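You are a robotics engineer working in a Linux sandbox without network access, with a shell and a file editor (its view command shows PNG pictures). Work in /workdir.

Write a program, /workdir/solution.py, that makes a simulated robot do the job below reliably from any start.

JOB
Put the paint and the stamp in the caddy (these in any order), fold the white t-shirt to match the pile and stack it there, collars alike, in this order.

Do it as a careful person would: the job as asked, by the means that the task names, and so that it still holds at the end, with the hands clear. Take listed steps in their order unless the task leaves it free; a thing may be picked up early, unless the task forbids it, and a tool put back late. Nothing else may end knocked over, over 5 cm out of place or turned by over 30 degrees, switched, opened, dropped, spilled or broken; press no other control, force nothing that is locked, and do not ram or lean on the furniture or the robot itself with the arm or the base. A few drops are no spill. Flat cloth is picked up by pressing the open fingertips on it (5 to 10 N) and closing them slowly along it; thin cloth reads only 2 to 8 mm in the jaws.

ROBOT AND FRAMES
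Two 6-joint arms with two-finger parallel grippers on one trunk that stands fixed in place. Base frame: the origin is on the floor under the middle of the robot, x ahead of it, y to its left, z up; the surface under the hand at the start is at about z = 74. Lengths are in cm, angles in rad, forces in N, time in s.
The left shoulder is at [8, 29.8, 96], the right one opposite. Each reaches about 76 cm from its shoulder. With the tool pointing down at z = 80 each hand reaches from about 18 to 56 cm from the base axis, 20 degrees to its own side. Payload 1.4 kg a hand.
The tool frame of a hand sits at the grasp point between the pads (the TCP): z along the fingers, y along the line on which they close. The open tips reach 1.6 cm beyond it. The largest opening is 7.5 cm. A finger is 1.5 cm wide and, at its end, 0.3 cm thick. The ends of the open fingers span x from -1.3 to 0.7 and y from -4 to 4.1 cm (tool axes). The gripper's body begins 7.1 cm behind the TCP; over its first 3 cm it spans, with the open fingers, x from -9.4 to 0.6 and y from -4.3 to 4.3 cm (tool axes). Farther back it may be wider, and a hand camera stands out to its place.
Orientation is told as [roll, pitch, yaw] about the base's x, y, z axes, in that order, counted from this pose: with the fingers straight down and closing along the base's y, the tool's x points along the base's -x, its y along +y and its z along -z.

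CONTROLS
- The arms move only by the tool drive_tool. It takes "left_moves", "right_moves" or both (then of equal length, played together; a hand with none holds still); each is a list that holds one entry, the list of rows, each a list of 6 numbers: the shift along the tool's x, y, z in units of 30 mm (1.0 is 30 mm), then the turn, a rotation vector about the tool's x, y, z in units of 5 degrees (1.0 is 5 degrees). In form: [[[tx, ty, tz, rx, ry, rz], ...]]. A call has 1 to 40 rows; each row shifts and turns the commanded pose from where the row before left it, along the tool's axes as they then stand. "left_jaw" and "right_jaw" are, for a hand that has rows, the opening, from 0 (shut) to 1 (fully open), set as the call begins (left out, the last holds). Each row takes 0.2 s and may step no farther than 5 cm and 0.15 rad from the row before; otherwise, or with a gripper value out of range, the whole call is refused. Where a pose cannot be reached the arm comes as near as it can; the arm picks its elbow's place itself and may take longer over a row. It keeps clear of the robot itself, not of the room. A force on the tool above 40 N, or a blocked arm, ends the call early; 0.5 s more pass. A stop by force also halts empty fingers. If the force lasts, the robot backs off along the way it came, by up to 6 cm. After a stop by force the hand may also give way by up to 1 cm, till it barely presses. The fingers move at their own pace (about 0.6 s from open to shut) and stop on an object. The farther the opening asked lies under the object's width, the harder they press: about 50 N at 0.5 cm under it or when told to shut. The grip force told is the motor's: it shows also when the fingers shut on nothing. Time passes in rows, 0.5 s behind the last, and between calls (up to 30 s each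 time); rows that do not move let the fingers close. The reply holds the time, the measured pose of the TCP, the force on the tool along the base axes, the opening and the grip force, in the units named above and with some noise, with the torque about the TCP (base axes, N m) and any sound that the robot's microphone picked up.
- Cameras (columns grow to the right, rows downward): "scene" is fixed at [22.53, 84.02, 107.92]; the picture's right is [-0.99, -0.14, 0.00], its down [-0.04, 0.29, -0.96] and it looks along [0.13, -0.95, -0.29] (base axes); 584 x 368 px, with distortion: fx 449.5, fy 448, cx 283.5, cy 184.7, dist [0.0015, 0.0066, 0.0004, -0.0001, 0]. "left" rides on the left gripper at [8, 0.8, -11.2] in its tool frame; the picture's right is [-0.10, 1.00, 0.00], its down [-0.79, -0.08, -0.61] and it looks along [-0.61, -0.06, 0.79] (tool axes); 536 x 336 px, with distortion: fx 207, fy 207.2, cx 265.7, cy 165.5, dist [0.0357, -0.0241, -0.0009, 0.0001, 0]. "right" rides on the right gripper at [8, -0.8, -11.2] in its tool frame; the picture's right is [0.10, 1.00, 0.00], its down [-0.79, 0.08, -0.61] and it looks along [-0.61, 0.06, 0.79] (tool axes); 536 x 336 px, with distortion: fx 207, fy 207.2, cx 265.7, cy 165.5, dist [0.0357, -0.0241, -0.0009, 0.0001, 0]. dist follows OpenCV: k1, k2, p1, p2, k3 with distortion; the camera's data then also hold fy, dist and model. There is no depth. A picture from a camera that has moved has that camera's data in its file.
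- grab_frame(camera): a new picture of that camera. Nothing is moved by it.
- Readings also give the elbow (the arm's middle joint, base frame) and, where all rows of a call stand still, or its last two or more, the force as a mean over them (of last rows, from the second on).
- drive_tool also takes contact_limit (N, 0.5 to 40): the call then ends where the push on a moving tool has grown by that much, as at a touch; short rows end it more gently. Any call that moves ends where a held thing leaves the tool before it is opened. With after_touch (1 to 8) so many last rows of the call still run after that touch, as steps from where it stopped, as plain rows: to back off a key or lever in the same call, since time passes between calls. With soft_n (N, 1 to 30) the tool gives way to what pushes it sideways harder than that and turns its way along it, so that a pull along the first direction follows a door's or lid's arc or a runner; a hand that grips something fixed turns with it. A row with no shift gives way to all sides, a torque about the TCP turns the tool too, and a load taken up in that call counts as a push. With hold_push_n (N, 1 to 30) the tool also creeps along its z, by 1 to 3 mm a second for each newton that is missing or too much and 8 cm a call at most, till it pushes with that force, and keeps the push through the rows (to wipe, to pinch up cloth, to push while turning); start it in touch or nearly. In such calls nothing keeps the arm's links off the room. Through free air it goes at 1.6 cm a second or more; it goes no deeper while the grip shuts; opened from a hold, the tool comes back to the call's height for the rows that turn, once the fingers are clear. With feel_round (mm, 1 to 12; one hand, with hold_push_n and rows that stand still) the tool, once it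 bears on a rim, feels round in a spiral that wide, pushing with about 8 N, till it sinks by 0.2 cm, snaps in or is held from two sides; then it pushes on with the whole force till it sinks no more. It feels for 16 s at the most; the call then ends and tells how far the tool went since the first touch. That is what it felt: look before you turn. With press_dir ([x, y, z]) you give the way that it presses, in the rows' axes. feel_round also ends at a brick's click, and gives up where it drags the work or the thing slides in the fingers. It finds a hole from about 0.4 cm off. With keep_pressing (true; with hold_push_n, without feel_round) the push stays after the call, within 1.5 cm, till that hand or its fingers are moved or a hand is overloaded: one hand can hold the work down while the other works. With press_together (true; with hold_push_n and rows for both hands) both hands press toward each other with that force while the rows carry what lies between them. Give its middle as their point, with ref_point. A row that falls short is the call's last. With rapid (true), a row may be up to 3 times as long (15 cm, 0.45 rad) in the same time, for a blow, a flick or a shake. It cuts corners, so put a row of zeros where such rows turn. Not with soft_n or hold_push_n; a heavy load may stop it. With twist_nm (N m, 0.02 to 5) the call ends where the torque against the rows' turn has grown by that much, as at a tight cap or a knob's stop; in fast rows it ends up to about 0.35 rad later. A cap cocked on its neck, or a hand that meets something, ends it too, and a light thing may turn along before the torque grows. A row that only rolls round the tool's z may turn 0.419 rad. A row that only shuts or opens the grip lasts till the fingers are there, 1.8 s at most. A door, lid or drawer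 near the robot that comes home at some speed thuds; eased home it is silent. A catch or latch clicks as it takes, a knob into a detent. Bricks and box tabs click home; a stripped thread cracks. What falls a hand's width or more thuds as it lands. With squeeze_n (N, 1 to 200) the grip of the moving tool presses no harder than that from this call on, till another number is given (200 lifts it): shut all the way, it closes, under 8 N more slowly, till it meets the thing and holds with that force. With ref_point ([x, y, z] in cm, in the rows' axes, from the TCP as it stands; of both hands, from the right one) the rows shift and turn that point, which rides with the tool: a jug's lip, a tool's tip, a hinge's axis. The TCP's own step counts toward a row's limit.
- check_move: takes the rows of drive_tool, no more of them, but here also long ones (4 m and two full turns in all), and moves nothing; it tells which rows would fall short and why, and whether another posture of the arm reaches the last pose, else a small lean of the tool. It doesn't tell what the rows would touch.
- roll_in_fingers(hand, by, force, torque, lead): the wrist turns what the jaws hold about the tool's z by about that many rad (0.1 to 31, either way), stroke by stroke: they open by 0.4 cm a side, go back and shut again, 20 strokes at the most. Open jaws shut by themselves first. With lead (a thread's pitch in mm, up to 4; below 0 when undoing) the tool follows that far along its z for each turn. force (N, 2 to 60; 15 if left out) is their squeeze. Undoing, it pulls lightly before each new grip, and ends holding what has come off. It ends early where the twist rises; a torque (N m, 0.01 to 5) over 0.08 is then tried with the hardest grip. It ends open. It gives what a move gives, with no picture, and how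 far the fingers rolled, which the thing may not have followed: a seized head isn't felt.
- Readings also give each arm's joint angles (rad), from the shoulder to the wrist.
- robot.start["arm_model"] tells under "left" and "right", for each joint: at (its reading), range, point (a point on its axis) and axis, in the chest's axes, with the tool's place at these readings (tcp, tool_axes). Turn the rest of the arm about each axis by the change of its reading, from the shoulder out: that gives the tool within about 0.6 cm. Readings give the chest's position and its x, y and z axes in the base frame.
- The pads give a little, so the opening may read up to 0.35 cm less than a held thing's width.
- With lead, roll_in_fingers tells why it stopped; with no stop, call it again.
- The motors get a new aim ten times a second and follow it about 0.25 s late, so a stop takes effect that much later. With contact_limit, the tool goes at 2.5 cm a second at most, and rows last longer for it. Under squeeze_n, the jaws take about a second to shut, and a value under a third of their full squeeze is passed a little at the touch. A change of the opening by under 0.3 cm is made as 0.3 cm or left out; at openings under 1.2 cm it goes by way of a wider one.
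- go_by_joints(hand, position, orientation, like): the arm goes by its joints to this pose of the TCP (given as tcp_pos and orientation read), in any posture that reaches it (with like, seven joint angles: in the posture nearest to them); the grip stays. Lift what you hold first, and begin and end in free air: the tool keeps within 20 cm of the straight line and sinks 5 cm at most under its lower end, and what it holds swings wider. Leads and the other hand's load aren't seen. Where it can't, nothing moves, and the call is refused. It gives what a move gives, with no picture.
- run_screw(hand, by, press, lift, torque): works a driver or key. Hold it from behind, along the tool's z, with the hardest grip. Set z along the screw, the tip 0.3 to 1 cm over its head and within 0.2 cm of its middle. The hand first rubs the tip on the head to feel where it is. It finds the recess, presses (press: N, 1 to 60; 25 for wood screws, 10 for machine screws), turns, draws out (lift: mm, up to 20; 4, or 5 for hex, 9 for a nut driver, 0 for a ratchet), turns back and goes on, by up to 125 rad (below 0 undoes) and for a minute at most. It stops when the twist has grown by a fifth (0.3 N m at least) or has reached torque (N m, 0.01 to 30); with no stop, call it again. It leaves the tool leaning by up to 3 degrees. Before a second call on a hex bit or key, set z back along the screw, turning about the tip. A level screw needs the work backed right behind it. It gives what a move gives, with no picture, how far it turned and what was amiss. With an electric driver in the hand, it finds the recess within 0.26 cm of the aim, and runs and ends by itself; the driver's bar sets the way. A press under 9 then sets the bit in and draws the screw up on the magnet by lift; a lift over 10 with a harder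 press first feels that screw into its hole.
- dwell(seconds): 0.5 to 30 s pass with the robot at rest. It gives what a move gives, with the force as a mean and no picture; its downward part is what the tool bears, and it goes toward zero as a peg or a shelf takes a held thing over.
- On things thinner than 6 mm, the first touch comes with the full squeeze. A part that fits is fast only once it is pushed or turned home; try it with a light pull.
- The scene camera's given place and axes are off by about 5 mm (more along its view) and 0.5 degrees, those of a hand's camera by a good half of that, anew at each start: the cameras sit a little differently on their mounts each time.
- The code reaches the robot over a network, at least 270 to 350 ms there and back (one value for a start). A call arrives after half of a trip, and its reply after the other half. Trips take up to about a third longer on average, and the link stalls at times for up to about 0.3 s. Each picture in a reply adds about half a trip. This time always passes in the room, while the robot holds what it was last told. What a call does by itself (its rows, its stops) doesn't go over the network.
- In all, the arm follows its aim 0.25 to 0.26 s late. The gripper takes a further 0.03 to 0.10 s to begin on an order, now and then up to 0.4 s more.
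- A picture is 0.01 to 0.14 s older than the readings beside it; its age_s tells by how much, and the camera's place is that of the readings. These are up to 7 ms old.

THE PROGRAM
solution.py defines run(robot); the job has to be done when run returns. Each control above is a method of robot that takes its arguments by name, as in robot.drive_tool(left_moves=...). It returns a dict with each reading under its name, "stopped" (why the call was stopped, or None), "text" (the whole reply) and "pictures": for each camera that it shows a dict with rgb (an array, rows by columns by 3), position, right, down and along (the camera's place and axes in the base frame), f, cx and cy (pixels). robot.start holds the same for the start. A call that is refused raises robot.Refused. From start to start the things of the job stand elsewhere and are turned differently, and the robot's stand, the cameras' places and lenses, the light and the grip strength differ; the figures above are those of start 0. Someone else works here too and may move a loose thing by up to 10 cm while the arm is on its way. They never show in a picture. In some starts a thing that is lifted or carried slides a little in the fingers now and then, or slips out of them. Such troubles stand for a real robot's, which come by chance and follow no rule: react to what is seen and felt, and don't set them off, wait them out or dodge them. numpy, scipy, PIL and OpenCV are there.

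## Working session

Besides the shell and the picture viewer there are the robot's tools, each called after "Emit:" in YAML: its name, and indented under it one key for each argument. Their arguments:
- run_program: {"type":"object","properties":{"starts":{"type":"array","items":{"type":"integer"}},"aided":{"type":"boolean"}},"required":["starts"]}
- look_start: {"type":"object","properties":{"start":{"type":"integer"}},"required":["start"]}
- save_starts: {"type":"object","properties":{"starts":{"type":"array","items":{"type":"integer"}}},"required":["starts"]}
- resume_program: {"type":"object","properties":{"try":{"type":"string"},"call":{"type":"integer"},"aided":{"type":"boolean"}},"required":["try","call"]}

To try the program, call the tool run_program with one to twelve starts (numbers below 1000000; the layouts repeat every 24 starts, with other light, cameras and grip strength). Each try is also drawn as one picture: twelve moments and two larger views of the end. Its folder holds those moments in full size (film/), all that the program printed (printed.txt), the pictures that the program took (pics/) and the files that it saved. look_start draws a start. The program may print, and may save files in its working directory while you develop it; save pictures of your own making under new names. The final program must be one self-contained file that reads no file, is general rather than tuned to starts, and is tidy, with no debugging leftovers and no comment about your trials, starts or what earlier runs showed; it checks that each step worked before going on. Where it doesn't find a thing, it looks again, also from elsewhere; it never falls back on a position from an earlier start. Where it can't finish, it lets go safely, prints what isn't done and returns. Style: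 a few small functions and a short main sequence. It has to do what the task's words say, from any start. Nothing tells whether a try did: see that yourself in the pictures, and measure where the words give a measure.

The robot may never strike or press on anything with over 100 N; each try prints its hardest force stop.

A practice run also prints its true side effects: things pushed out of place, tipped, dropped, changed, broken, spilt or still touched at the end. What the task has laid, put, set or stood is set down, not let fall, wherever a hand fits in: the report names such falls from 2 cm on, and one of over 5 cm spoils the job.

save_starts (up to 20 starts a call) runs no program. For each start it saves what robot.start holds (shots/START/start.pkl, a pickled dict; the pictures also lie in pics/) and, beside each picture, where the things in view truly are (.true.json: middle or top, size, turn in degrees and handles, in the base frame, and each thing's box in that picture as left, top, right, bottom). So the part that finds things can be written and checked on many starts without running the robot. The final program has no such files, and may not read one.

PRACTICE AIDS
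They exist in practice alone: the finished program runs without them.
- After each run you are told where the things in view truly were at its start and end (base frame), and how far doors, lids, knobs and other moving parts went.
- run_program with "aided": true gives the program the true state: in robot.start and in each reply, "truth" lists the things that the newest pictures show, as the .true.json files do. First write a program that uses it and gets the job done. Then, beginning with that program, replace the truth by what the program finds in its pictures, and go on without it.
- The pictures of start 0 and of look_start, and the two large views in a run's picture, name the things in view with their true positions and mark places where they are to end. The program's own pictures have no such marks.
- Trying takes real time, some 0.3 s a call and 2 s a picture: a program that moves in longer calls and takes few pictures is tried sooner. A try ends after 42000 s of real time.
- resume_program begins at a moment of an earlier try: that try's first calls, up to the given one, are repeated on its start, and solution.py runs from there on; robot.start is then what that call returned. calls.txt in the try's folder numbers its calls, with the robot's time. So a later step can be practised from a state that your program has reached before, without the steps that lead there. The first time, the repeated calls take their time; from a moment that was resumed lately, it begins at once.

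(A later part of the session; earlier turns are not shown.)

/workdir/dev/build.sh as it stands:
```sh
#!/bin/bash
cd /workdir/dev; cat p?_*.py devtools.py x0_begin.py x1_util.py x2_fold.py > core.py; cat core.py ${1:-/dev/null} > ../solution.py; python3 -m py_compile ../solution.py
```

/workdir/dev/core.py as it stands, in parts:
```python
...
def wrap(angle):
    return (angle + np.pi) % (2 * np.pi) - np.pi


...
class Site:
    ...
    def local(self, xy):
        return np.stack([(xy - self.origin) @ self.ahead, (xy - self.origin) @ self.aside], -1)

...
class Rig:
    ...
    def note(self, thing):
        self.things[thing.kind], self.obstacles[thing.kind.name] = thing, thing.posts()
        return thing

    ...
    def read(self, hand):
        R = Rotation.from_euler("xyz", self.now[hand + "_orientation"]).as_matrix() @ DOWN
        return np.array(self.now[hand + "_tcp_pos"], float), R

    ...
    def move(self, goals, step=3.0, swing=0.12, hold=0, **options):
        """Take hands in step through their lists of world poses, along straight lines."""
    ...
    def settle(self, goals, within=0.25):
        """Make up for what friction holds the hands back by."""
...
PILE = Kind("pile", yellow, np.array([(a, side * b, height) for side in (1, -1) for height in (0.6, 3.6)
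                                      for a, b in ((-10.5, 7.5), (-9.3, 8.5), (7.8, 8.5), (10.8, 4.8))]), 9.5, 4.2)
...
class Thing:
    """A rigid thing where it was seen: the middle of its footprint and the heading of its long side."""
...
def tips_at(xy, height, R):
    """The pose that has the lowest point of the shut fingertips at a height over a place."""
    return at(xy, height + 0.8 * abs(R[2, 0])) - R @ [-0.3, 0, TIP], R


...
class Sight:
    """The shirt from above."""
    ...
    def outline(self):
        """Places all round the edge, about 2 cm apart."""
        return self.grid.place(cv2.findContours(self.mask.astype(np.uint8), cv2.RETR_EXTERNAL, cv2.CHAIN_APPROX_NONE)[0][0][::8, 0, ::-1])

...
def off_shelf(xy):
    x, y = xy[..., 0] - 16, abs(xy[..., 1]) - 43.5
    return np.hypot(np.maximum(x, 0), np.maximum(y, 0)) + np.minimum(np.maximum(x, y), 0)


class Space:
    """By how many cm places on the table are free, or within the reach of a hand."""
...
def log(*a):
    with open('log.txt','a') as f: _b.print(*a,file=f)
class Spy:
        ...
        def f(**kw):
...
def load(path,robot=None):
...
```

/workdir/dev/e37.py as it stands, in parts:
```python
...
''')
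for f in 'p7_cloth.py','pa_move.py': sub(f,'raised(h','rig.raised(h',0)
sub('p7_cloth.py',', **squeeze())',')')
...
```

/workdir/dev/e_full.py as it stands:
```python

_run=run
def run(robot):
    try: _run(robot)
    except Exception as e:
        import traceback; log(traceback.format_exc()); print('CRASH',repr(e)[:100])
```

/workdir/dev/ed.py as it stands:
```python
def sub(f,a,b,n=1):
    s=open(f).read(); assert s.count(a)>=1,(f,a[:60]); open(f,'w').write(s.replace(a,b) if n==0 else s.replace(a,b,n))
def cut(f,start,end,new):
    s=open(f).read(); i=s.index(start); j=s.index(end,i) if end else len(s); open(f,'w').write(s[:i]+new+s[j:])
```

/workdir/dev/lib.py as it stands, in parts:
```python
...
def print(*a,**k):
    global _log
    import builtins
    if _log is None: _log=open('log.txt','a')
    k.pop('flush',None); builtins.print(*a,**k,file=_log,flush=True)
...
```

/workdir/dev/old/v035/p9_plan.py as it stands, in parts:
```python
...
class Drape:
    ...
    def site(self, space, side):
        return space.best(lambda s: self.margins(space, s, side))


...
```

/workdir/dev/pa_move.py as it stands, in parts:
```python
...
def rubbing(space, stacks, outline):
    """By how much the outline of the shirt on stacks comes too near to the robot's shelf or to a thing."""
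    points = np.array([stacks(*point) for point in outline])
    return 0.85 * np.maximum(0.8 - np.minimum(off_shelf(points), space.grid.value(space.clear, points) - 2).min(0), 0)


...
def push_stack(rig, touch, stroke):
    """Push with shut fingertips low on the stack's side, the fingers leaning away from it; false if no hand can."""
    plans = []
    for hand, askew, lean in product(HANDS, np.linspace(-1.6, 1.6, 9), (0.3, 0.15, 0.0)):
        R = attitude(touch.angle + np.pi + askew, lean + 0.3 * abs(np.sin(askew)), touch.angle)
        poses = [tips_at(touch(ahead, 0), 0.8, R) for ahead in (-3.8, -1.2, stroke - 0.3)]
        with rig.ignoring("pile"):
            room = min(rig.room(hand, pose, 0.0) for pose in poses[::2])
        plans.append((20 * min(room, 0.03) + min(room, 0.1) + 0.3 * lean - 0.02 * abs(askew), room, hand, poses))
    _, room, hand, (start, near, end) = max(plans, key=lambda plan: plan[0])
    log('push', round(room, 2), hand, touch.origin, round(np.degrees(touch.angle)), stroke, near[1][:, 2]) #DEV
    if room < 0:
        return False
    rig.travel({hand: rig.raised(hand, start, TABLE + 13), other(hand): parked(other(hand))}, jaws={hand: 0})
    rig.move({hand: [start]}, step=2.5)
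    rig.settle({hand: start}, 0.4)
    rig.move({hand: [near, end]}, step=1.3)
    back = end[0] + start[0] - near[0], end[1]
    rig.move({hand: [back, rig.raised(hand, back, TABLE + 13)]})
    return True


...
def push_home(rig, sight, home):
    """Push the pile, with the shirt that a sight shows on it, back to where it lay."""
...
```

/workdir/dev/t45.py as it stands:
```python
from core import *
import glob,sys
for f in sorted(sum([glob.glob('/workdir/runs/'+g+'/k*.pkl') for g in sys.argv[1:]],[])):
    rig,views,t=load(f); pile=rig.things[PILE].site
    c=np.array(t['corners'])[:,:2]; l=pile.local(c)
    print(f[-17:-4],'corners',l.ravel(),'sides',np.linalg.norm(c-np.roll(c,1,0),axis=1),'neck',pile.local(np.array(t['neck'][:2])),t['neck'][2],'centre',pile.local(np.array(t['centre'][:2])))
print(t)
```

```bash
cd /workdir/runs; for s in 186 175 173; do echo "== $s"; grep -a -E '^(stack|push|follow|see_again)' 040_start$s/log.txt | cut -c1-220; done
```

```text
== 186
see_again (array([ 46.51, -22.15]), 343, np.float64(0.33138254251795696)) TRUE [([46.9, -21.7, 77.1], -16.0), ([47.8, -21.6, 75.0], -19.0)]
see_again (array([47.8 , -9.63]), 343, np.float64(0.3286505337203132)) TRUE [([48.3, -9.3, 77.1], -16.0), ([49.2, -9.2, 75.0], -19.0)]
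stack [ 1.4  12.61] -0.02 rubbing [0.] gain 17.59081328572501 -4.0
push 0.14 left [46.61  0.33] 613 5.0 [-0.08 -0.28 -0.96]
follow [  0.92  47.7  -14.57   6.3 ] expected [ 47.7  -14.82] 6.27 TRUE [([48.1, -14.0, 77.1], 3.0), ([49.2, -13.5, 75.0], 0.0)]
stack [1.3  7.67] 0.29 rubbing [0.] gain 7.733438736581467 2.0
push 0.07 right [49.53 -5.34] 631 8.0 [ 0.  0. -1.]
follow [  0.87  44.36 -21.     5.96] expected [ 46.73 -22.59] 6.08 TRUE [([45.0, -20.7, 77.1], -19.0), ([48.3, -16.2, 75.0], -6.0)]
stack [-2.03  1.24] -0.05 rubbing [0.] gain -0.031020295619952454 0.0
== 175
see_again (array([ 18.72, -48.09]), 302, np.float64(0.4706411263082599)) TRUE [([18.8, -47.7, 77.1], -59.0), ([19.4, -48.4, 75.0], -62.0)]
see_again (array([ 39.52, -41.24]), 317, np.float64(0.31965382787831365)) TRUE [([40.1, -40.9, 77.1], -42.0), ([41.3, -41.3, 75.0], -45.0)]
stack [20.79  6.89] 0.28 rubbing [0.] gain 34.419802721198515 2.0
push 0.24 right [ 47.28 -35.92] 587 5.0 [-0.1  -0.11 -0.99]
follow [  0.96  35.17 -44.69   5.33] expected [ 35.58 -44.4 ] 5.39 TRUE [([35.9, -44.3, 77.1], -53.0), ([36.3, -45.3, 75.0], -56.0)]
stack [16.44  3.44] 0.08 rubbing [0.] gain 23.860195527871348 4.0
push 0.06 right [ 44.99 -42.65] 575 8.0 [-0.24 -0.17 -0.96]
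follow [  0.89  27.99 -47.02   5.  ] expected [ 27.34 -47.47] 4.88 TRUE [([28.6, -46.8, 77.1], -72.0), ([29.4, -47.2, 75.0], -75.0)]
stack [9.26 1.11] -0.25 rubbing [0.] gain 8.742121072107906 -2.0
push 0.27 right [ 36.25 -42.5 ] 556 8.0 [-0.28 -0.08 -0.96]
follow [  0.56  21.   -49.93   5.1 ] expected [ 20.63 -50.36] 5.22 TRUE [([20.9, -49.8, 77.1], -67.0), ([21.6, -50.3, 75.0], -69.0)]
stack [ 2.27 -1.8 ] -0.15 rubbing [2.73] gain 0.22172387696396134 -2.0
push 0.27 right [ 28.74 -44.58] 562 3.0 [-0.27 -0.11 -0.96]
follow [  0.53  19.24 -50.75   4.95] expected [ 18.39 -51.47] 5.19 TRUE [([18.8, -50.7, 77.1], -75.0), ([19.4, -51.2, 75.0], -73.0)]
stack [ 0.51 -2.62] -0.3 rubbing [2.94] gain 0.31326622837700535 -4.0
push 0.3 right [ 11.23 -56.78] 373 1.5 [ 0.29  0.07 -0.96]
follow [  0.59  21.01 -50.37   5.06] expected [ 20.6  -49.99] 5.03 TRUE [([20.6, -50.4, 77.1], -68.0), ([21.1, -51.0, 75.0], -66.0)]
stack [ 2.28 -2.24] -0.19 rubbing [2.39] gain 0.2642939852110868 -2.0
push 0.27 right [ 28.97 -45.35] 560 1.5 [-0.28 -0.1  -0.96]
follow [  0.56  20.31 -50.62   5.01] expected [ 19.67 -51.08] 5.1 TRUE [([20.0, -50.7, 77.1], -70.0), ([20.5, -51.3, 75.0], -68.0)]
stack [ 1.59 -2.49] -0.24 rubbing [2.59] gain 0.24516249084437547 -2.0
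push 0.27 right [ 28.51 -45.99] 557 1.5 [-0.28 -0.09 -0.96]
follow [  0.53  19.61 -50.84   4.97] expected [ 18.94 -51.27] 5.06 TRUE [([19.3, -50.9, 77.1], -72.0), ([19.9, -51.4, 75.0], -70.0)]
stack [ 0.88 -2.71] -0.28 rubbing [2.79] gain 0.27312407029648256 -4.0
push 0.3 right [ 11.7  -57.01] 374 1.5 [ 0.29  0.07 -0.96]
follow [  0.56  21.37 -50.43   5.08] expected [ 20.95 -50.06] 5.05 TRUE [([20.8, -50.5, 77.1], -67.0), ([21.2, -51.3, 75.0], -64.0)]
stack [ 2.64 -2.3 ] -0.17 rubbing [2.23] gain 0.3422196745477426 -2.0
push 0.27 right [ 29.24 -45.27] 561 1.5 [-0.28 -0.11 -0.96]
follow [  0.56  20.66 -50.68   5.06] expected [ 20.04 -51.17] 5.12 TRUE [([20.3, -50.8, 77.1], -68.0), ([20.8, -51.5, 75.0], -65.0)]
stack [ 1.93 -2.55] -0.19 rubbing [2.58] gain 0.2604954281650751 0.0
push 0.27 right [ 29.31 -47.53] 560 1.5 [-0.28 -0.1  -0.96]
follow [  0.56  19.98 -51.     4.97] expected [ 19.25 -51.19] 5.06 TRUE [([19.6, -51.1, 77.1], -72.0), ([20.1, -51.6, 75.0], -69.0)]
stack [ 1.25 -2.87] -0.28 rubbing [2.53] gain 0.22492608573212536 -4.0
push 0.3 right [ 12.11 -57.22] 375 1.5 [ 0.29  0.08 -0.96]
follow [  0.6   21.64 -50.35   5.09] expected [ 21.32 -50.21] 5.06 TRUE [([21.3, -50.5, 77.1], -65.0), ([21.7, -51.4, 75.0], -62.0)]
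stack [ 2.92 -2.22] -0.16 rubbing [2.04] gain 0.19537453792590975 -2.0
push 0.27 right [ 29.48 -45.14] 561 1.5 [-0.28 -0.11 -0.96]
follow [  0.57  21.25 -50.72   5.1 ] expected [ 20.32 -51.09] 5.13 TRUE [([20.8, -50.8, 77.1], -66.0), ([21.2, -51.7, 75.0], -63.0)]
stack [ 2.52 -2.59] -0.15 rubbing [2.32] gain 0.40216044379573956 0.0
push 0.27 right [ 29.78 -47.26] 562 1.5 [-0.27 -0.11 -0.96]
follow [  0.57  20.58 -51.06   5.01] expected [ 19.86 -51.28] 5.1 TRUE [([20.2, -51.1, 77.1], -69.0), ([20.6, -51.8, 75.0], -66.0)]
stack [ 1.85 -2.93] -0.24 rubbing [2.32] gain 0.08467639153768403 -4.0
push 0.3 right [ 12.94 -57.56] 377 1.5 [ 0.28  0.09 -0.96]
follow [  0.59  22.45 -50.24   5.15] expected [ 21.89 -50.22] 5.09 TRUE [([21.9, -50.5, 77.1], -62.0), ([22.1, -51.5, 75.0], -59.0)]
stack [ 3.72 -2.11] -0.1 rubbing [1.86] gain 0.7131376388882433 -2.0
push 0.27 right [ 29.93 -44.52] 565 1.5 [-0.27 -0.13 -0.96]
follow [  0.58  21.99 -50.43   5.13] expected [ 21.18 -51.06] 5.19 TRUE [([21.7, -50.7, 77.1], -62.0), ([21.9, -51.7, 75.0], -59.0)]
stack [ 3.26 -2.3 ] -0.12 rubbing [2.12] gain 0.6280037019420766 -2.0
push 0.27 right [ 29.57 -44.84] 564 1.5 [-0.27 -0.12 -0.96]
follow [  0.56  21.4  -50.94   5.12] expected [ 20.71 -51.23] 5.18 TRUE [([21.0, -51.1, 77.1], -63.0), ([21.3, -52.1, 75.0], -59.0)]
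stack [ 2.67 -2.81] -0.13 rubbing [2.02] gain 0.11894977553521668 2.0
push 0.27 right [ 30.65 -49.17] 563 1.5 [-0.27 -0.12 -0.96]
follow [  0.57  20.73 -51.35   5.01] expected [ 19.94 -51.33] 5.07 TRUE [([20.2, -51.5, 77.1], -69.0), ([20.6, -52.2, 75.0], -66.0)]
stack [ 2.   -3.22] -0.24 rubbing [2.24] gain 0.310919466029314 -2.0
push 0.27 right [ 28.92 -46.71] 557 1.5 [-0.28 -0.09 -0.96]
follow [  0.56  20.54 -51.61   5.03] expected [ 19.36 -51.99] 5.06 TRUE [([20.0, -51.6, 77.1], -69.0), ([20.4, -52.4, 75.0], -66.0)]
stack [ 1.82 -3.48] -0.22 rubbing [1.99] gain -0.11835775804725612 2.0
== 173
see_again (array([  6.76, -51.66]), 328, np.float64(0.4882307964417258)) TRUE [([6.5, -51.1, 77.1], -38.0)]
see_again (array([ 39.7 , -30.04]), 355, np.float64(0.39516822170386606)) TRUE [([40.2, -29.7, 77.1], -5.0)]
stack [32.87 21.28] 0.5 rubbing [0.] gain 71.16307475859932 2.0
push 0.33 right [ 42.57 -21.07] 625 8.0 [-0.03 -0.29 -0.96]
follow [  0.87  37.46 -37.48   5.9 ] expected [ 37.83 -37.9 ] 5.96 TRUE [([37.9, -37.4, 77.1], -21.0), ([38.9, -37.5, 75.0], -24.0)]
stack [30.62 13.84] 0.21 rubbing [0.] gain 57.90412861372512 2.0
push 0.33 right [ 42.72 -29.68] 608 8.0 [-0.11 -0.27 -0.96]
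follow [  0.83  33.45 -44.5    5.65] expected [ 33.45 -44.5 ] 5.68 TRUE [([33.8, -44.3, 77.1], -35.0), ([35.5, -44.2, 75.0], -37.0)]
stack [26.62  6.83] -0.04 rubbing [0.] gain 45.78507992453626 2.0
push 0.33 right [ 40.51 -38.26] 594 8.0 [-0.17 -0.24 -0.96]
follow [  0.8   28.   -50.12   5.43] expected [ 27.81 -50.28] 5.43 TRUE [([28.2, -50.1, 77.1], -49.0), ([29.0, -50.8, 75.0], -51.0)]
stack [21.17  1.21] -0.26 rubbing [0.] gain 33.06631778740341 -4.0
push 0.33 right [ 32.34 -41.07] 581 8.0 [-0.22 -0.19 -0.96]
follow [  0.89  24.7  -55.97   5.87] expected [ 23.42 -57.05] 5.87 TRUE [([24.9, -55.9, 77.1], -22.0), ([26.0, -55.9, 75.0], -24.0)]
stack [17.87 -4.65] 0.18 rubbing [0.] gain 27.242272694219817 0.0
push 0.31 right [ 28.37 -47.53] 607 3.0 [-0.12 -0.27 -0.96]
follow [  0.85  23.3  -59.17   5.84] expected [ 23.51 -58.72] 5.87 TRUE [([23.6, -59.0, 77.1], -24.0), ([24.9, -58.9, 75.0], -26.0)]
stack [16.47 -7.85] 0.15 rubbing [0.] gain 27.138360040215208 -2.0
push 0.02 right [ 34.28 -62.13] 515 8.0 [ 0.  0. -1.]
follow [  0.85  15.03 -56.87   5.98] expected [ 15.58 -56.78] 6.07 TRUE [([15.2, -56.7, 77.1], -17.0), ([16.1, -56.7, 75.0], -18.0)]
stack [ 8.2  -5.55] 0.29 rubbing [0.] gain 10.063848846979662 -2.0
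push 0.23 right [ 26.31 -58.33] 522 3.0 [-0.28  0.09 -0.96]
follow [  0.82  11.25 -56.45   6.06] expected [ 12.04 -56.37] 6.06 TRUE [([11.4, -56.3, 77.1], -12.0), ([12.2, -56.2, 75.0], -14.0)]
stack [ 4.42 -5.13] 0.37 rubbing [0.] gain 3.9166628934480716 0.0
push 0.34 right [ 22.18 -58.91] 527 5.0 [-0.29  0.06 -0.96]
follow [  0.79   5.59 -55.43   6.06] expected [  6.38 -55.35] 6.06 TRUE [([5.8, -55.1, 77.1], -12.0), ([6.6, -55.0, 75.0], -14.0)]
stack [-1.24 -4.11] 0.37 rubbing [0.67] gain -0.12185223749089591 -2.0
```

```bash
cd /workdir/dev; python3 t44.py 040_start170/k$(ls ../runs/040_start170/k*.pkl | sed 's/.*\/k//;s/.pkl//' | tail -1) 040_start173/k$(ls ../runs/040_start173/k*.pkl | sed 's/.*\/k//;s/.pkl//' | tail -1) 040_start174/k$(ls ../runs/040_start174/k*.pkl | sed 's/.*\/k//;s/.pkl//' | tail -1) 040_start180/k$(ls ../runs/040_start180/k*.pkl | sed 's/.*\/k//;s/.pkl//' | tail -1) 040_start189/k$(ls ../runs/040_start189/k*.pkl | sed 's/.*\/k//;s/.pkl//' | tail -1); python3 t45.py '040_*' | head -13 | cut -c1-200; grep -a -A22 '^push 0.07 right' ../runs/040_start186/log.txt | cut -c1-200 | head -14
```

```text
start170/k273 corners [ -9.44   8.33  -9.54 -10.5   10.39  -8.89  11.78   7.19] sides [21.25 18.83 19.99 16.14] neck [11.53 -1.5 ] 78.3 centre [-0.37 -0.65]
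start171/k373 corners [ -8.13  -8.47   8.01  -8.14   8.66   9.77 -12.61   9.34] sides [18.37 16.15 17.93 21.27] neck [9.46 1.46] 78.3 centre [-2.07  0.74]
start173/k292 corners [ -9.98   9.73  -8.74  -8.43   6.16 -10.92  10.32  10.77] sides [20.32 18.21 15.11 22.09] neck [10.12  0.21] 78.3 centre [-0.48  0.8 ]
start174/k298 corners [ -9.67   9.5   -8.77  -9.25   8.24 -10.17  10.68   7.38] sides [20.46 18.78 17.03 17.71] neck [10.28 -1.6 ] 78.3 centre [-0.86 -0.31]
start175/k392 corners [-12.31   8.51 -10.1   -7.82   7.48  -8.97   9.78   9.28] sides [22.11 16.48 17.62 18.4 ] neck [9.94 2.55] 78.3 centre [-1.65  0.56]
start178/k254 corners [ -9.31  -9.65   8.28 -10.96  12.53   5.88 -10.04   6.84] sides [16.5  17.64 17.37 22.6 ] neck [ 9.13 -0.1 ] 78.3 centre [-0.35 -0.68]
start178/k452 corners [-10.17  -8.82   8.44  -9.58  12.03   7.36  -7.87  10.52] sides [19.47 18.63 17.31 20.16] neck [ 8.71 -0.23] 78.3 centre [-0.46  0.36]
start180/k365 corners [-8.95 -9.98  7.57 -9.85 12.61  4.86 -9.89  8.15] sides [18.15 16.51 15.56 22.74] neck [10.75 -0.43] 78.3 centre [-0.68 -0.14]
start182/k317 corners [-10.49   7.35 -10.78  -8.67  11.74  -5.31  11.09   8.45] sides [21.61 16.03 22.77 13.78] neck [11.39  0.36] 78.3 centre [-1.42 -0.07]
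start186/k280 corners [ -9.84  -8.97   8.47 -10.48   9.32  10.03 -10.92   6.15] sides [15.16 18.37 20.52 20.61] neck [9.78 0.46] 78.3 centre [-0.49 -0.11]
start188/k321 corners [-10.97   8.21  -8.18  -9.81   9.92 -10.16  11.83   6.73] sides [22.85 18.23 18.11 17.  ] neck [11.46 -0.78] 78.5 centre [-0.28 -0.25]
start189/k373 corners [-10.54   8.96 -10.72  -7.22   6.41  -9.81  10.61   7.52] sides [21.19 16.18 17.33 17.84] neck [10.08 -0.4 ] 78.3 centre [-1.35  0.62]
start190/k542 corners [-11.86   8.51  -9.33  -9.13   6.42 -10.82   9.6   10.02] sides [21.51 17.81 15.85 21.08] neck [10.49  1.37] 78.3 centre [-1.16  0.26]
push 0.07 right [49.53 -5.34] 631 8.0 [ 0.  0. -1.]
#298 t=652.2 w=4614 sh_home/<genexpr>/push_stack/travel/play | l [25.68 43.83 99.9 ] F[2.1, -0.3, 1.8] o0.0 g44.3 | r [49.33 -1.71 87.1 ] F[-7.6, -5.4, -2.3] o0.0 g40.9
#299 t=654.1 w=4617 push_home/<genexpr>/push_stack/move/play | r [49.14 -1.72 76.3 ] F[-3.3, -3.6, 0.8] o0.0 g40.3
#300 t=657.2 w=4660 push_home/<genexpr>/push_stack/move/play | r [ 50.63 -12.46  77.13] F[2.3, 3.6, 2.4] o0.0 g39.9
#301 t=659.0 w=4693 push_home/<genexpr>/push_stack/move/play | r [ 49.77 -11.18  86.37] F[-3.4, -2.3, -1.3] o0.0 g40.4
#302 t=663.1 w=4697 push_home/follow/look_at/travel/play | l [25.66 43.78 99.93] F[1.6, 0.9, 0.2] o0.0 g45.2 | r [ 49.89 -22.28  88.57] F[-2.9, -0.3, -1.7] o7.49 g0.1
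#304 t=666.5 w=4701 push_home/follow/look_at/travel/play | l [ 25.56  43.73 100.  ] F[0.4, 1.0, -0.7] o0.0 g45.8 | r [ 49.67 -22.01  88.36] F[-9.7, -2.4, -2.6] o7.49 g0.0
follow [  0.87  44.36 -21.     5.96] expected [ 46.73 -22.59] 6.08 TRUE [([45.0, -20.7, 77.1], -19.0), ([48.3, -16.2, 75.0], -6.0)]
stack [-2.03  1.24] -0.05 rubbing [0.] gain -0.031020295619952454 0.0
#306 t=670.7 w=4707 see_caddy/locate/look_at/travel/play | l [23.7  57.78 88.89] F[-0.6, -2.7, 0.4] o7.49 g0.0 | r [ 25.61 -43.95 101.28] F[1.2, -0.7, 2.4] o7.49 g0.1
#308 t=673.9 w=4711 see_caddy/locate/look_at/travel/play | l [23.57 58.3  88.71] F[-0.2, -2.7, -1.0] o7.49 g0.1 | r [ 25.41 -43.93 100.72] F[1.6, -0.7, 1.0] o7.49 g0.0
#310 t=677.1 w=4716 see_caddy/locate/look_at/travel/play | l [23.46 58.5  88.54] F[-3.0, -3.9, 0.1] o7.49 g0.2 | r [ 25.39 -43.8  100.38] F[1.0, -1.5, 1.4] o7.49 g0.1
#312 t=680.3 w=4720 see_caddy/locate/look_at/travel/play | l [23.75 58.33 88.54] F[1.1, 2.6, 0.3] o7.49 g0.1 | r [ 25.48 -43.74 100.24] F[1.1, 0.1, -0.3] o7.49 g0.1
#314 t=683.6 w=4726 see_caddy/locate/look_at/travel/play | l [23.47 58.4  88.51] F[0.8, 2.3, -0.1] o7.49 g0.0 | r [ 25.54 -43.76 100.17] F[0.2, -0.3, 0.9] o7.49 g0.1
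```

View /workdir/dev/v.png

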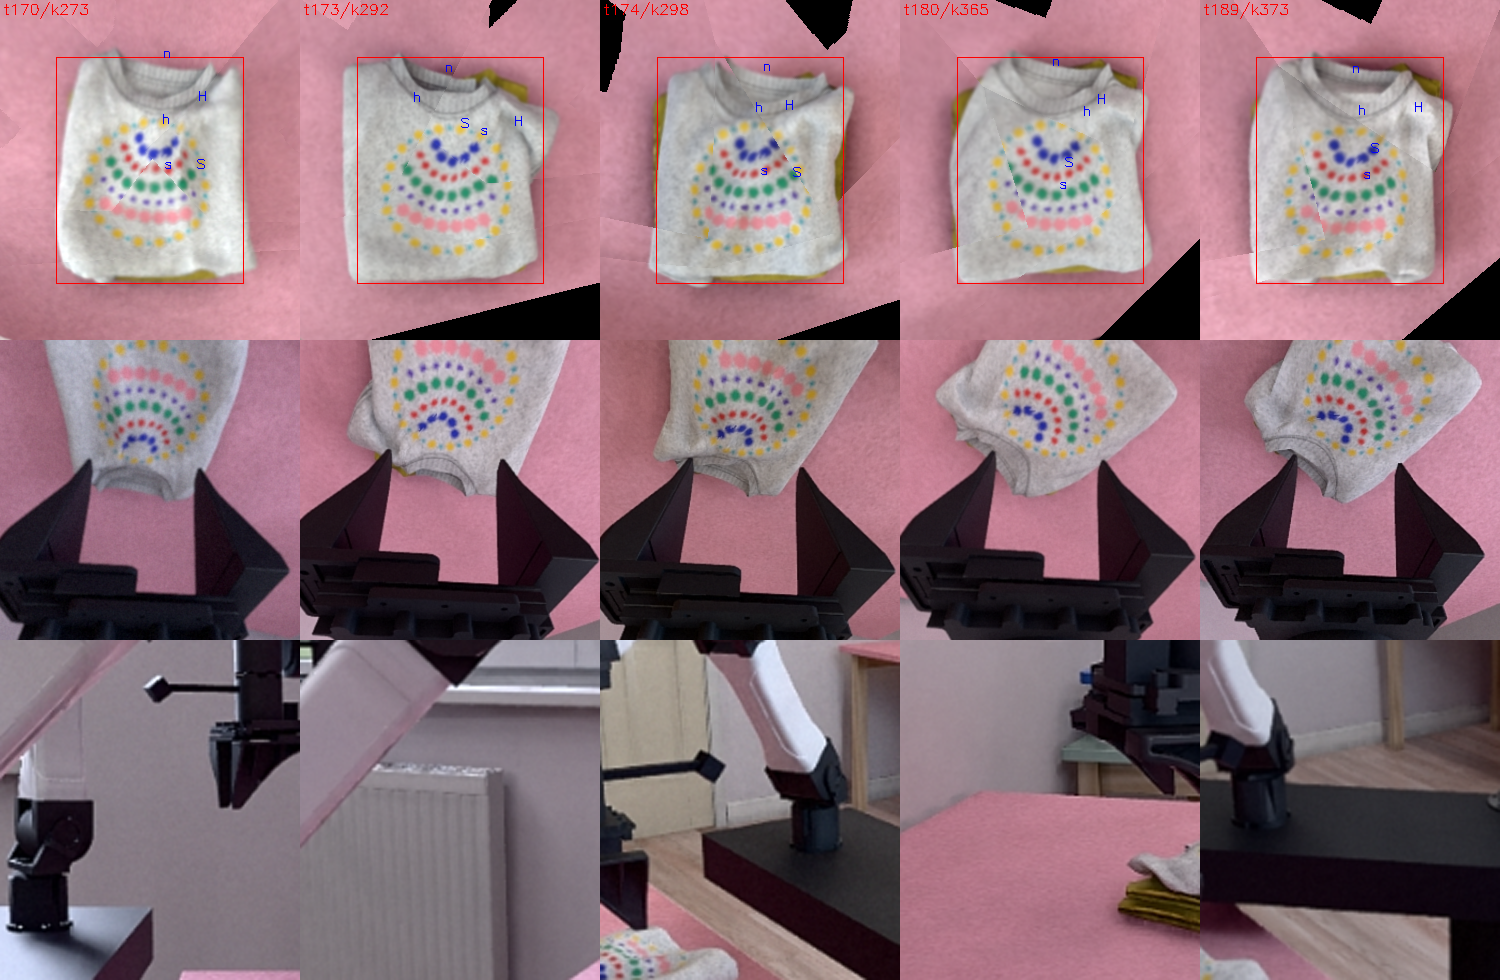

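View /workdir/runs/040_start175/film.png

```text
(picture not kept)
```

```bash
cd /workdir/dev; cat > t70.py <<'E'
import glob,re,sys,numpy as np
for d in sorted(glob.glob('/workdir/runs/'+sys.argv[1])):
    L=open(d+'/log.txt',errors='ignore').read().split('\n'); prev=None
    for i,l in enumerate(L):
        if l.startswith(('see_again','follow')):
            T=eval(l.split('TRUE ')[1])
            if len(T)==2: last=np.array(T[0][0][:2])-T[1][0][:2],T[0][1]-T[1][1]
        if l.startswith('push '):
            j=next(k for k in range(i+1,len(L)) if L[k].startswith(('follow','push ')))
            rows=[x for x in L[i+1:j] if 'push_stack' in x]
            if len(rows)<4 or L[j].startswith('push'): continue
            zs=[float(re.search(r'\[\s*(\S+)\s+(\S+)\s+([\d.]+)\s*\]',x)[3]) for x in rows[1:-1]]
            T=eval(L[j].split('TRUE ')[1]); v=[float(x) for x in l.rsplit('[',1)[1].strip(']').split()]
            rel=(np.array(T[0][0][:2])-T[1][0][:2],T[0][1]-T[1][1]) if len(T)==2 else last
            if d[-3:]!='175': print(d[-3:],l.split()[2][0],l.split(']')[1].split()[:2],'lean',round(np.arccos(-v[2]),2),'tip',np.round(np.array(zs)-74+1.6*v[2],1),'slip',round(abs(np.linalg.norm(rel[0])-np.linalg.norm(last[0])),1),round(np.linalg.norm(rel[0]),1),rel[1])
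E
python3 t70.py '040_*'
```

```text
170 r ['651', '8.0'] lean 0.28 tip [1.3 0.9] slip 0.1 1.1 2.0
170 r ['624', '8.0'] lean 0.28 tip [1.5 0.7] slip 0.2 1.3 2.0
170 r ['651', '8.0'] lean 0.28 tip [1.5 0.9 0.7] slip 0.3 0.9 1.0
170 r ['656', '5.0'] lean 0.28 tip [1.2 1.6] slip 0.3 1.2 2.0
173 r ['625', '8.0'] lean 0.28 tip [1.4 0.9] slip 0.1 1.0 3.0
173 r ['608', '8.0'] lean 0.28 tip [1.3 0.8] slip 0.7 1.7 2.0
173 r ['594', '8.0'] lean 0.28 tip [1.6 1.1 0.6] slip 0.6 1.1 2.0
173 r ['581', '8.0'] lean 0.28 tip [1.4 0.9 0.8] slip 0.0 1.1 2.0
173 r ['607', '3.0'] lean 0.28 tip [1.4 0.9] slip 0.2 1.3 2.0
173 r ['515', '8.0'] lean 0.0 tip [1.2 0.7 0.5] slip 0.4 0.9 1.0
173 r ['522', '3.0'] lean 0.28 tip [1.4 0.9] slip 0.1 0.8 2.0
173 r ['527', '5.0'] lean 0.28 tip [1.3 0.9] slip 0.0 0.8 2.0
174 r ['280', '8.0'] lean 0.28 tip [1.3 0.8] slip 0.7 0.9 2.0
174 r ['253', '8.0'] lean 0.28 tip [1.5 0.9] slip 0.2 1.1 2.0
174 r ['267', '8.0'] lean 0.28 tip [1.3 0.9] slip 0.1 1.0 2.0
174 r ['251', '5.0'] lean 0.28 tip [1.4 0.9] slip 0.2 1.2 1.0
174 r ['263', '8.0'] lean 0.28 tip [1.4 0.9] slip 0.2 1.4 1.0
178 r ['266', '8.0'] lean 0.28 tip [1.4 0.8] slip 0.1 1.1 2.0
178 r ['266', '8.0'] lean 0.28 tip [1.3 0.9] slip 0.1 1.0 2.0
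178 r ['249', '8.0'] lean 0.28 tip [1.5 0.8] slip 0.6 1.6 1.0
180 r ['609', '8.0'] lean 0.28 tip [1.2 0.5] slip 0.2 1.1 2.0
182 r ['641', '8.0'] lean 0.28 tip [1.2 0.7] slip 0.7 0.9 2.0
182 r ['612', '8.0'] lean 0.28 tip [1.3 0.8] slip 0.6 1.5 2.0
182 r ['637', '8.0'] lean 0.28 tip [1.4 0.9] slip 0.4 1.1 2.0
182 r ['621', '8.0'] lean 0.28 tip [1.3 0.9] slip 0.6 1.6 2.0
182 r ['637', '5.0'] lean 0.28 tip [1.4 1.1] slip 0.2 1.5 2.0
186 l ['613', '5.0'] lean 0.28 tip [1.3 0.8] slip 0.3 1.2 3.0
186 r ['631', '8.0'] lean 0.0 tip [0.7 1.5] slip 4.4 5.6 -13.0
188 r ['637', '8.0'] lean 0.28 tip [1.3 0.7] slip 0.4 0.9 3.0
188 r ['610', '8.0'] lean 0.28 tip [1.5 0.9] slip 0.1 1.0 2.0
188 r ['615', '3.0'] lean 0.28 tip [1.2 0.8] slip 0.0 1.0 2.0
188 r ['529', '5.0'] lean 0.14 tip [1.1 0.8] slip 0.2 1.2 2.0
189 r ['593', '8.0'] lean 0.28 tip [1.2 0.7] slip 0.5 1.0 2.0
189 r ['582', '8.0'] lean 0.28 tip [1.5 0.9 0.8] slip 0.2 1.2 3.0
189 r ['604', '8.0'] lean 0.28 tip [1.2 0.9] slip 0.2 1.4 2.0
189 r ['591', '5.0'] lean 0.28 tip [1.4 0.8] slip 0.0 1.3 2.0
189 r ['591', '8.0'] lean 0.28 tip [1.5 1.1 0.9] slip 0.4 0.9 2.0
189 r ['569', '8.0'] lean 0.28 tip [1.2 1.1] slip 0.5 1.4 3.0
189 r ['593', '3.0'] lean 0.28 tip [1.3 1.2] slip 0.3 1.1 3.0
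190 r ['624', '8.0'] lean 0.28 tip [1.7 0.9 0.4] slip 0.5 1.1 2.0
190 r ['602', '8.0'] lean 0.28 tip [1.3 1.  0.8] slip 0.1 1.2 2.0
190 r ['600', '8.0'] lean 0.28 tip [1.3 0.7] slip 0.0 1.2 2.0
190 r ['584', '8.0'] lean 0.28 tip [1.4 0.6] slip 0.3 0.9 2.0
190 r ['566', '8.0'] lean 0.28 tip [1.5 1.  0.8] slip 0.5 1.4 2.0
190 r ['588', '1.5'] lean 0.28 tip [1.4 1. ] slip 0.1 1.5 2.0
190 r ['496', '3.0'] lean 0.14 tip [1.1 0.7] slip 0.1 1.6 2.0
```

```bash
cd /workdir/runs; for s in 171 190; do echo == $s; grep -a -B6 '^MISSED' 040_start$s/log.txt | cut -c1-330; done; for s in 171 190 178; do grep -a '^LIE' 040_start$s/log.txt | cut -c1-110; done
```

```text
== 171
gap 39.47080023230683 37.07620097067253
#471 t=1047.4 w=7916 spread/lay/sweep/move/play | l [ 29.54   8.01 118.  ] F[5.6, -0.9, 2.5] o0.22 g53.1 | r [ 67.5    1.06 116.33] F[4.1, 3.0, 2.6] o0.25 g53.5
gap 42.97080023230683 39.40622727125962
   stop -0.2 4.242089491936439 [ 23.33 -30.13  78.09] [ 61.74 -38.21  78.61]
   stop -0.2 2.906239641656396 [ 22.5  -35.05  76.11] [ 60.43 -42.97  76.38]
#472 t=1052.6 w=7973 spread/lay/sweep/move/play | l [ 25.2  -27.64  81.54] F[0.5, 2.7, 1.6] o0.22 g52.9 | r [ 60.58 -37.49  78.41] F[-9.0, 1.8, 0.8] o0.25 g53.1 left hand out of reach, approached as far as the arm can: row 17 (row 17: the arm would meet the robot's body; short by 3.4 cm and 0.14 rad)
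MISSED the left hand fell short
== 190
#123 t=254.3 w=1226 ay_by_diagonal/take_tail/pinch/move/play | l [ 44.39 -17.3   77.49] F[7.7, -6.8, -2.1] o0.11 g49.9
#124 t=255.7 w=1341 pen_out/lay_by_diagonal/let_go/grip/play | r [ 38.98 -33.27  96.53] F[-1.0, -0.4, -1.3] o3.49 g0.0
#125 t=257.4 w=1486 pen_out/lay_by_diagonal/let_go/move/play | r [ 39.07 -33.18 104.43] F[-3.3, 1.1, -1.9] o3.49 g0.0
#126 t=259.6 w=1625 ut/lay_by_diagonal/take_tail/travel/play | r [ 26.11 -43.68  99.82] F[1.4, 0.4, 0.6] o7.49 g0.0
#127 t=265.1 w=1902 ay_by_diagonal/take_tail/sweep/move/play | l [ 37.5  -17.17 129.77] F[1.1, -1.2, 0.8] o0.12 g50.0
#128 t=269.4 w=1957 ay_by_diagonal/take_tail/sweep/move/play | l [ 55.79   4.69 104.34] F[0.4, -0.2, 0.6] o0.0 g38.7 stopped in row 13 (left hand): the held thing left the tool; the commanded pose is now the measured one
MISSED the left hand fell short
--
#183 t=410.9 w=3436 spread/lay/sweep/move/play | l [ 27.36 -31.33  77.99] F[4.1, -2.8, 0.6] o0.21 g49.8 | r [ 57.51 -38.56  77.14] F[-7.6, 2.9, 2.2] o0.33 g14.5 left hand out of reach, approached as far as the arm can: row 1 (row 1: the arm would meet the robot's body; short by 0.8 cm and 0.017 rad)
#184 t=412.0 w=3453 spread/lay/sweep/move/play | l [ 27.35 -31.37  78.04] F[0.6, 6.5, 0.8] o0.21 g50.1 | r [ 57.68 -39.25  77.22] F[-5.6, 1.1, 1.1] o0.33 g13.7 left hand out of reach, approached as far as the arm can: row 1 (row 1: the arm would meet the robot's body; short by 1.1 cm and 0.07 rad)
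#185 t=413.2 w=3470 spread/lay/sweep/move/play | l [ 27.35 -31.39  78.09] F[3.2, -0.9, 0.1] o0.21 g49.9 | r [ 57.77 -39.83  77.26] F[-7.1, 2.0, 1.5] o0.33 g14.2 left hand out of reach, approached as far as the arm can: row 1 (row 1: the arm would meet the robot's body; short by 2.5 cm and 0.14 rad)
#186 t=414.2 w=3487 spread/lay/sweep/move/play | l [ 27.35 -31.4   78.1 ] F[3.8, -1.0, 0.0] o0.21 g50.1 | r [ 57.78 -40.64  77.16] F[-6.9, 2.8, 0.8] o0.33 g13.8 left hand out of reach, approached as far as the arm can: row 1 (row 1: the arm would meet the robot's body; short by 1.7 cm and 0.14 rad)
#187 t=415.3 w=3504 spread/lay/sweep/move/play | l [ 27.36 -31.4   78.1 ] F[3.1, -1.4, 0.0] o0.21 g50.5 | r [ 57.83 -40.78  77.03] F[-3.2, 0.7, -0.2] o0.33 g13.5 left hand out of reach, approached as far as the arm can: row 1 (row 1: the arm would meet the robot's body; short by 1.8 cm and 0.14 rad)
#188 t=416.4 w=3524 spread/lay/sweep/move/play | l [ 27.37 -31.42  78.13] F[3.0, -2.4, -0.6] o0.21 g50.2 | r [ 57.94 -41.09  77.1 ] F[-5.1, 1.9, 0.2] o0.33 g14.1 left hand out of reach, approached as far as the arm can: row 1 (row 1: the arm would meet the robot's body; short by 1.8 cm and 0.14 rad)
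MISSED the left hand fell short
LIE 0 area 334.25 face True flaw inf cuffs False waist None
LIE 1 area 741.8125 face False flaw 4.87 cuffs False waist None
LIE 2 area 1164.3125 face False flaw 1.52 cuffs False waist None
LIE 3 area 1222.6875 face False flaw 1.3 cuffs False waist None
LIE 4 area 994.8125 face False flaw 1.13 cuffs False waist None
LIE 5 area 1338.0 face True flaw 0.8 cuffs False waist (array([ 45.1 , -22.64]), np.float64(0.31), np.float64(
LIE 0 area 245.9375 face True flaw inf cuffs False waist None
LIE 1 area 870.6875 face True flaw 3.43 cuffs False waist None
LIE 2 area 1022.25 face False flaw 2.18 cuffs False waist None
LIE 3 area 943.9375 face False flaw 1.56 cuffs False waist None
LIE 4 area 1217.0625 face False flaw 1.14 cuffs False waist None
LIE 5 area 803.1875 face False flaw 3.14 cuffs True waist None
LIE 6 area 1082.6875 face False flaw 0.46 cuffs False waist None
LIE 0 area 326.5625 face True flaw inf cuffs False waist None
LIE 1 area 432.8125 face True flaw 11.05 cuffs False waist None
LIE 2 area 821.1875 face True flaw 4.49 cuffs False waist None
LIE 3 area 1152.25 face False flaw 3.07 cuffs False waist None
LIE 4 area 926.1875 face True flaw 2.65 cuffs False waist None
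LIE 5 area 724.125 face False flaw 3.21 cuffs True waist None
LIE 6 area 1108.875 face True flaw 0.41 cuffs False waist None
LIE 7 area 1292.3125 face True flaw 1.89 cuffs False waist None
LIE 8 area 1231.375 face True flaw 0.6 cuffs False waist None
LIE 9 area 1282.4375 face True flaw 1.42 cuffs False waist None
LIE 10 area 811.6875 face True flaw 4.44 cuffs False waist None
LIE 11 area 1282.75 face False flaw 0.94 cuffs False waist None
LIE 12 area 799.0 face False flaw 3.5 cuffs True waist None
LIE 13 area 1080.8125 face False flaw 0.53 cuffs False waist None
LIE 14 area 1340.4375 face True flaw 0.52 cuffs False waist (array([ 45.71, -22.12]), np.float64(0.35), np.flo
LIE 0 area 328.1875 face False flaw inf cuffs False waist None
LIE 1 area 1036.375 face False flaw 3.17 cuffs False waist None
LIE 2 area 1291.875 face True flaw 0.71 cuffs False waist None
LIE 3 area 1281.5625 face True flaw 0.77 cuffs False waist (array([43.32,  0.96]), np.float64(-0.05), np.float
LIE 0 area 211.5 face True flaw inf cuffs False waist None
LIE 1 area 1063.25 face True flaw 2.67 cuffs False waist None
LIE 2 area 1091.5625 face True flaw 0.37 cuffs False waist None
LIE 3 area 1368.0625 face True flaw 0.3 cuffs False waist (array([45.15, -0.71]), np.float64(-0.01), np.float6
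```

```bash
cd /workdir/dev; cat > t71.py <<'E'
import glob,re,sys,numpy as np
for d in sorted(glob.glob('/workdir/runs/'+sys.argv[1])):
    L=open(d+'/log.txt',errors='ignore').read().split('\n')
    A=[l for l in L if l.startswith('see_again')]; F=[l for l in L if l.startswith('follow')]; S=[l for l in L if l.startswith('stack')]
    if not F: continue
    T0=eval(A[0].split('TRUE ')[1]); T1=eval(F[-1].split('TRUE ')[1])
    m=np.array([float(x) for x in S[-1].split('[')[1].split(']')[0].split()])
    print(d[-3:],'meas',m,round(np.linalg.norm(m),1),round(np.degrees(float(S[-1].split(']')[1].split()[0]))),'true',*[(np.round(np.array(b[0][:2])-a[0][:2],1),round(float(np.linalg.norm(np.array(b[0][:2])-a[0][:2])),1),b[1]-a[1]) for a,b in zip(T0,T1)])
E
python3 t71.py '040_*'; sed -n 1,40p p5_things.py
```

```text
170 meas [0.15 1.66] 1.7 -5 true (array([0. , 2.4]), 2.4, -6.0) (array([0.1, 3. ]), 3.0, -6.0)
173 meas [-1.24 -4.11] 4.3 21 true (array([-0.7, -4. ]), 4.1, 26.0)
174 meas [0.12 2.26] 2.3 3 true (array([0.1, 2.3]), 2.3, 4.0) (array([0.1, 2. ]), 2.0, 5.0)
175 meas [ 1.82 -3.48] 3.9 -13 true (array([ 1.2, -3.9]), 4.1, -10.0) (array([ 1., -4.]), 4.1, -4.0)
178 meas [1.11 2.49] 2.7 -6 true (array([1.3, 3.1]), 3.4, 0.0) (array([1.4, 3.1]), 3.4, 1.0)
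180 meas [-1.54  0.36] 1.6 17 true (array([-1.5,  0.4]), 1.6, 15.0) (array([-1.3,  0. ]), 1.3, 16.0)
182 meas [0.11 0.43] 0.4 3 true (array([0.1, 0.7]), 0.7, 3.0) (array([0.1, 0.6]), 0.6, 4.0)
186 meas [-2.03  1.24] 2.4 -3 true (array([-1.9,  1. ]), 2.1, -3.0) (array([0.5, 5.4]), 5.4, 13.0)
188 meas [ 0.21 -0.17] 0.3 -2 true (array([0.3, 0.6]), 0.7, -4.0) (array([0.2, 0.2]), 0.3, -3.0)
189 meas [ 1.12 -0.74] 1.3 -19 true (array([ 1.5, -0.4]), 1.6, -15.0) (array([ 0.2, -1.4]), 1.4, -15.0)
190 meas [-0.79 -0.23] 0.8 -2 true (array([-0.6, -0.6]), 0.8, 6.0) (array([-0.5, -0.4]), 0.6, 6.0)


# ---------------------------------------------------------------- finding the rigid things

def rounded_box(half_length, half_width, corner, height):
    arcs = np.arange(0.1, 6.3, np.pi / 12)
    outline = np.sign(way(arcs).T) * [half_length - corner, half_width - corner] + corner * way(arcs).T
    return np.column_stack([outline, np.full(len(arcs), height)])


def turned_shape(*rings):
    return np.vstack([rounded_box(radius, radius, radius, height) for radius, height in rings])


class Kind:
    """What a thing looks like: its colour, the hull of its coloured parts, its half width and height."""

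    def __init__(self, name, colour, hull, radius, height, loose=False):
        self.name, self.colour, self.hull = name, colour, hull
        self.radius, self.height, self.loose = radius, height, loose


PAINT = Kind("paint", scarlet, turned_shape((1.5, 0), (1.5, 4.0), (1.5, 5.2), (1.1, 5.8)), 1.5, 9.4, loose=True)
STAMP = Kind("stamp", wooden, turned_shape((1.9, 0), (1.9, 1.3), (1.4, 5), (0.8, 6.1)), 1.9, 6.2, loose=True)
CADDY = Kind("caddy", teal, np.vstack([rounded_box(6.3, 4.05, 1, 0), rounded_box(6.5, 4.25, 1, 3.5)]), 4.25, 3.5)
PILE = Kind("pile", yellow, np.array([(a, side * b, height) for side in (1, -1) for height in (0.6, 3.6)
                                      for a, b in ((-10.5, 7.5), (-9.3, 8.5), (7.8, 8.5), (10.8, 4.8))]), 9.5, 4.2)
STACK = Kind("pile", yellow, np.vstack([PILE.hull, rounded_box(10.8, 9.5, 2, 5.8)]), 9.5, 8.0)


class Thing:
    """A rigid thing where it was seen: the middle of its footprint and the heading of its long side."""

    def __init__(self, kind, place, lying=False):
        self.kind, self.xy, self.yaw, self.lying = kind, np.array(place[:2]), place[2], lying
        self.site = Site(self.xy, self.yaw)
        self.misfit = np.inf

    def hull(self):
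        points = self.kind.hull
```

```bash
cd /workdir/dev; python3 - <<'E'
from ed import *
sub('pa_move.py','tips_at(touch(ahead, 0), 0.8, R)','tips_at(touch(ahead, 0), 0.2, R)')
sub('pa_move.py','''    rig.move({hand: [start]}, step=2.5)
    rig.settle({hand: start}, 0.4)
''','''    rig.move({hand: [start]}, step=2.5)
    rig.settle({hand: start}, 0.6)
''')
E
cat > t72.py <<'E'
from pv import *
import sys,time
S.log=lambda *a:None
W,C,SC,T,TH=map(float,sys.argv[1:6])
S.misplacement=lambda stacks,home:(lambda off,turned:0.1*off+0.5*turned+np.logaddexp(0,(off-C)/SC)+np.logaddexp(0,(turned-T)/0.04))(np.linalg.norm(stacks.origin-home.xy,axis=1),abs(S.wrap(stacks.angle-home.yaw)))
R=S.rubbing; S.rubbing=lambda *a:R(*a)*W/0.85
RP=S.rate_pushes; S.rate_pushes=lambda space,stacks,home,outline:RP(space,stacks,home,outline)-TH*S.rubbing(space,stacks,outline)
for d,shift in (('040_start171',0),('039_start147',0),('040_start173',0),('040_start175',1.7),('039_start151',1.7)):
    rng=np.random.default_rng(0); d='/workdir/runs/'+d
    ks=sorted(glob.glob(d+'/k*.pkl'),key=lambda f:int(f.split('/k')[-1][:-4]))
    rig,vs,_=S.load(ks[-1]); home=rig.homes[0]; p0=rig.things[S.PILE]; sight=S.Sight(rig,vs,p0.xy,S.PILE.height+2); o=sight.outline()+shift*p0.site.ahead; sight.outline=lambda:o; outline=p0.site.local(o)
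    rig.travel=rig.move=rig.settle=lambda *a,**k:True
    res=[]
    for trial in range(4):
        rig.note(p0); state=dict(n=0,last=p0,rub=9); space=S.Space(rig,without=['pile'])
        def follow(rig,face,e):
            L=np.linalg.norm(e.origin-state['last'].xy); state['n']+=1
            t=S.Thing(S.STACK,[*(e.origin+rng.normal(0,0.25+0.05*L,2)),e.angle+rng.normal(0,0.02+0.008*L)]); state['last']=t
            state['rub']=min(state['rub'],S.off_shelf(np.array([t.site(*p) for p in outline])).min()); return t
        S.follow=follow; S.push_stack=lambda *a:True; ok=S.push_home(rig,sight,home); t=state['last']
        res.append(f"n{state['n']} off {np.linalg.norm(t.xy-home.xy):.1f} t {S.wrap(t.yaw-home.yaw):.2f} gap {S.off_shelf(np.array([t.site(*p) for p in outline])).min():.1f}/{state['rub']:.1f}")
    print(d[-3:],' | '.join(res),flush=True)
E
./build.sh e_full.py; (python3 t72.py 0.85 4.2 0.5 0.40 0.2 > /tmp/a1 & python3 t72.py 1.5 4.4 0.3 0.40 0.2 > /tmp/a2; wait); cat /tmp/a1; echo; cat /tmp/a2
```

```text
171 n6 off 3.0 t -0.25 gap 1.1/1.1 | n5 off 3.2 t -0.29 gap 1.3/1.3 | n8 off 2.7 t -0.25 gap 0.8/-0.3 | n6 off 3.6 t 0.02 gap 0.8/0.4
147 n5 off 2.7 t -0.26 gap 2.0/1.5 | n5 off 2.8 t -0.01 gap 1.1/1.1 | n5 off 2.6 t -0.17 gap 1.3/1.3 | n6 off 2.4 t -0.07 gap 0.9/0.9
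173 n8 off 4.0 t 0.37 gap -0.2/-1.3 | n9 off 1.8 t 0.42 gap -2.0/-2.0 | n7 off 3.7 t 0.43 gap -0.4/-0.4 | n6 off 3.8 t 0.40 gap -0.1/-0.1
175 n3 off 3.2 t -0.07 gap -0.8/-0.8 | n3 off 3.2 t -0.02 gap -0.6/-0.6 | n6 off 3.4 t 0.06 gap 0.1/-0.4 | n4 off 2.8 t -0.01 gap -0.4/-0.4
151 n5 off 2.8 t -0.22 gap -0.3/-0.5 | n5 off 3.2 t 0.00 gap -0.2/-0.3 | n3 off 3.9 t 0.05 gap 0.3/0.3 | n6 off 3.3 t 0.17 gap -0.1/-0.1

171 n6 off 3.0 t -0.25 gap 1.1/1.1 | n5 off 3.1 t -0.29 gap 1.2/1.2 | n8 off 2.7 t -0.25 gap 0.8/-0.3 | n6 off 3.6 t 0.02 gap 0.8/0.4
147 n6 off 2.1 t -0.19 gap 1.1/1.1 | n5 off 2.3 t -0.22 gap 1.6/1.6 | n5 off 2.5 t 0.01 gap 0.6/0.6 | n6 off 2.9 t 0.07 gap 1.0/1.0
173 n7 off 3.6 t 0.34 gap -0.7/-0.7 | n8 off 4.1 t 0.38 gap 0.2/0.2 | n9 off 4.3 t 0.40 gap 0.3/0.3 | n7 off 3.9 t 0.44 gap 0.3/0.3
175 n6 off 3.4 t -0.01 gap -0.2/-0.2 | n6 off 4.0 t -0.00 gap 0.3/0.3 | n7 off 4.5 t 0.03 gap 0.8/0.4 | n5 off 3.2 t 0.05 gap -0.4/-0.4
151 n4 off 4.2 t -0.12 gap 0.5/0.5 | n3 off 4.1 t 0.07 gap 0.5/0.5 | n5 off 4.1 t -0.05 gap 0.7/0.7 | n8 off 4.5 t 0.01 gap 0.9/0.8
```

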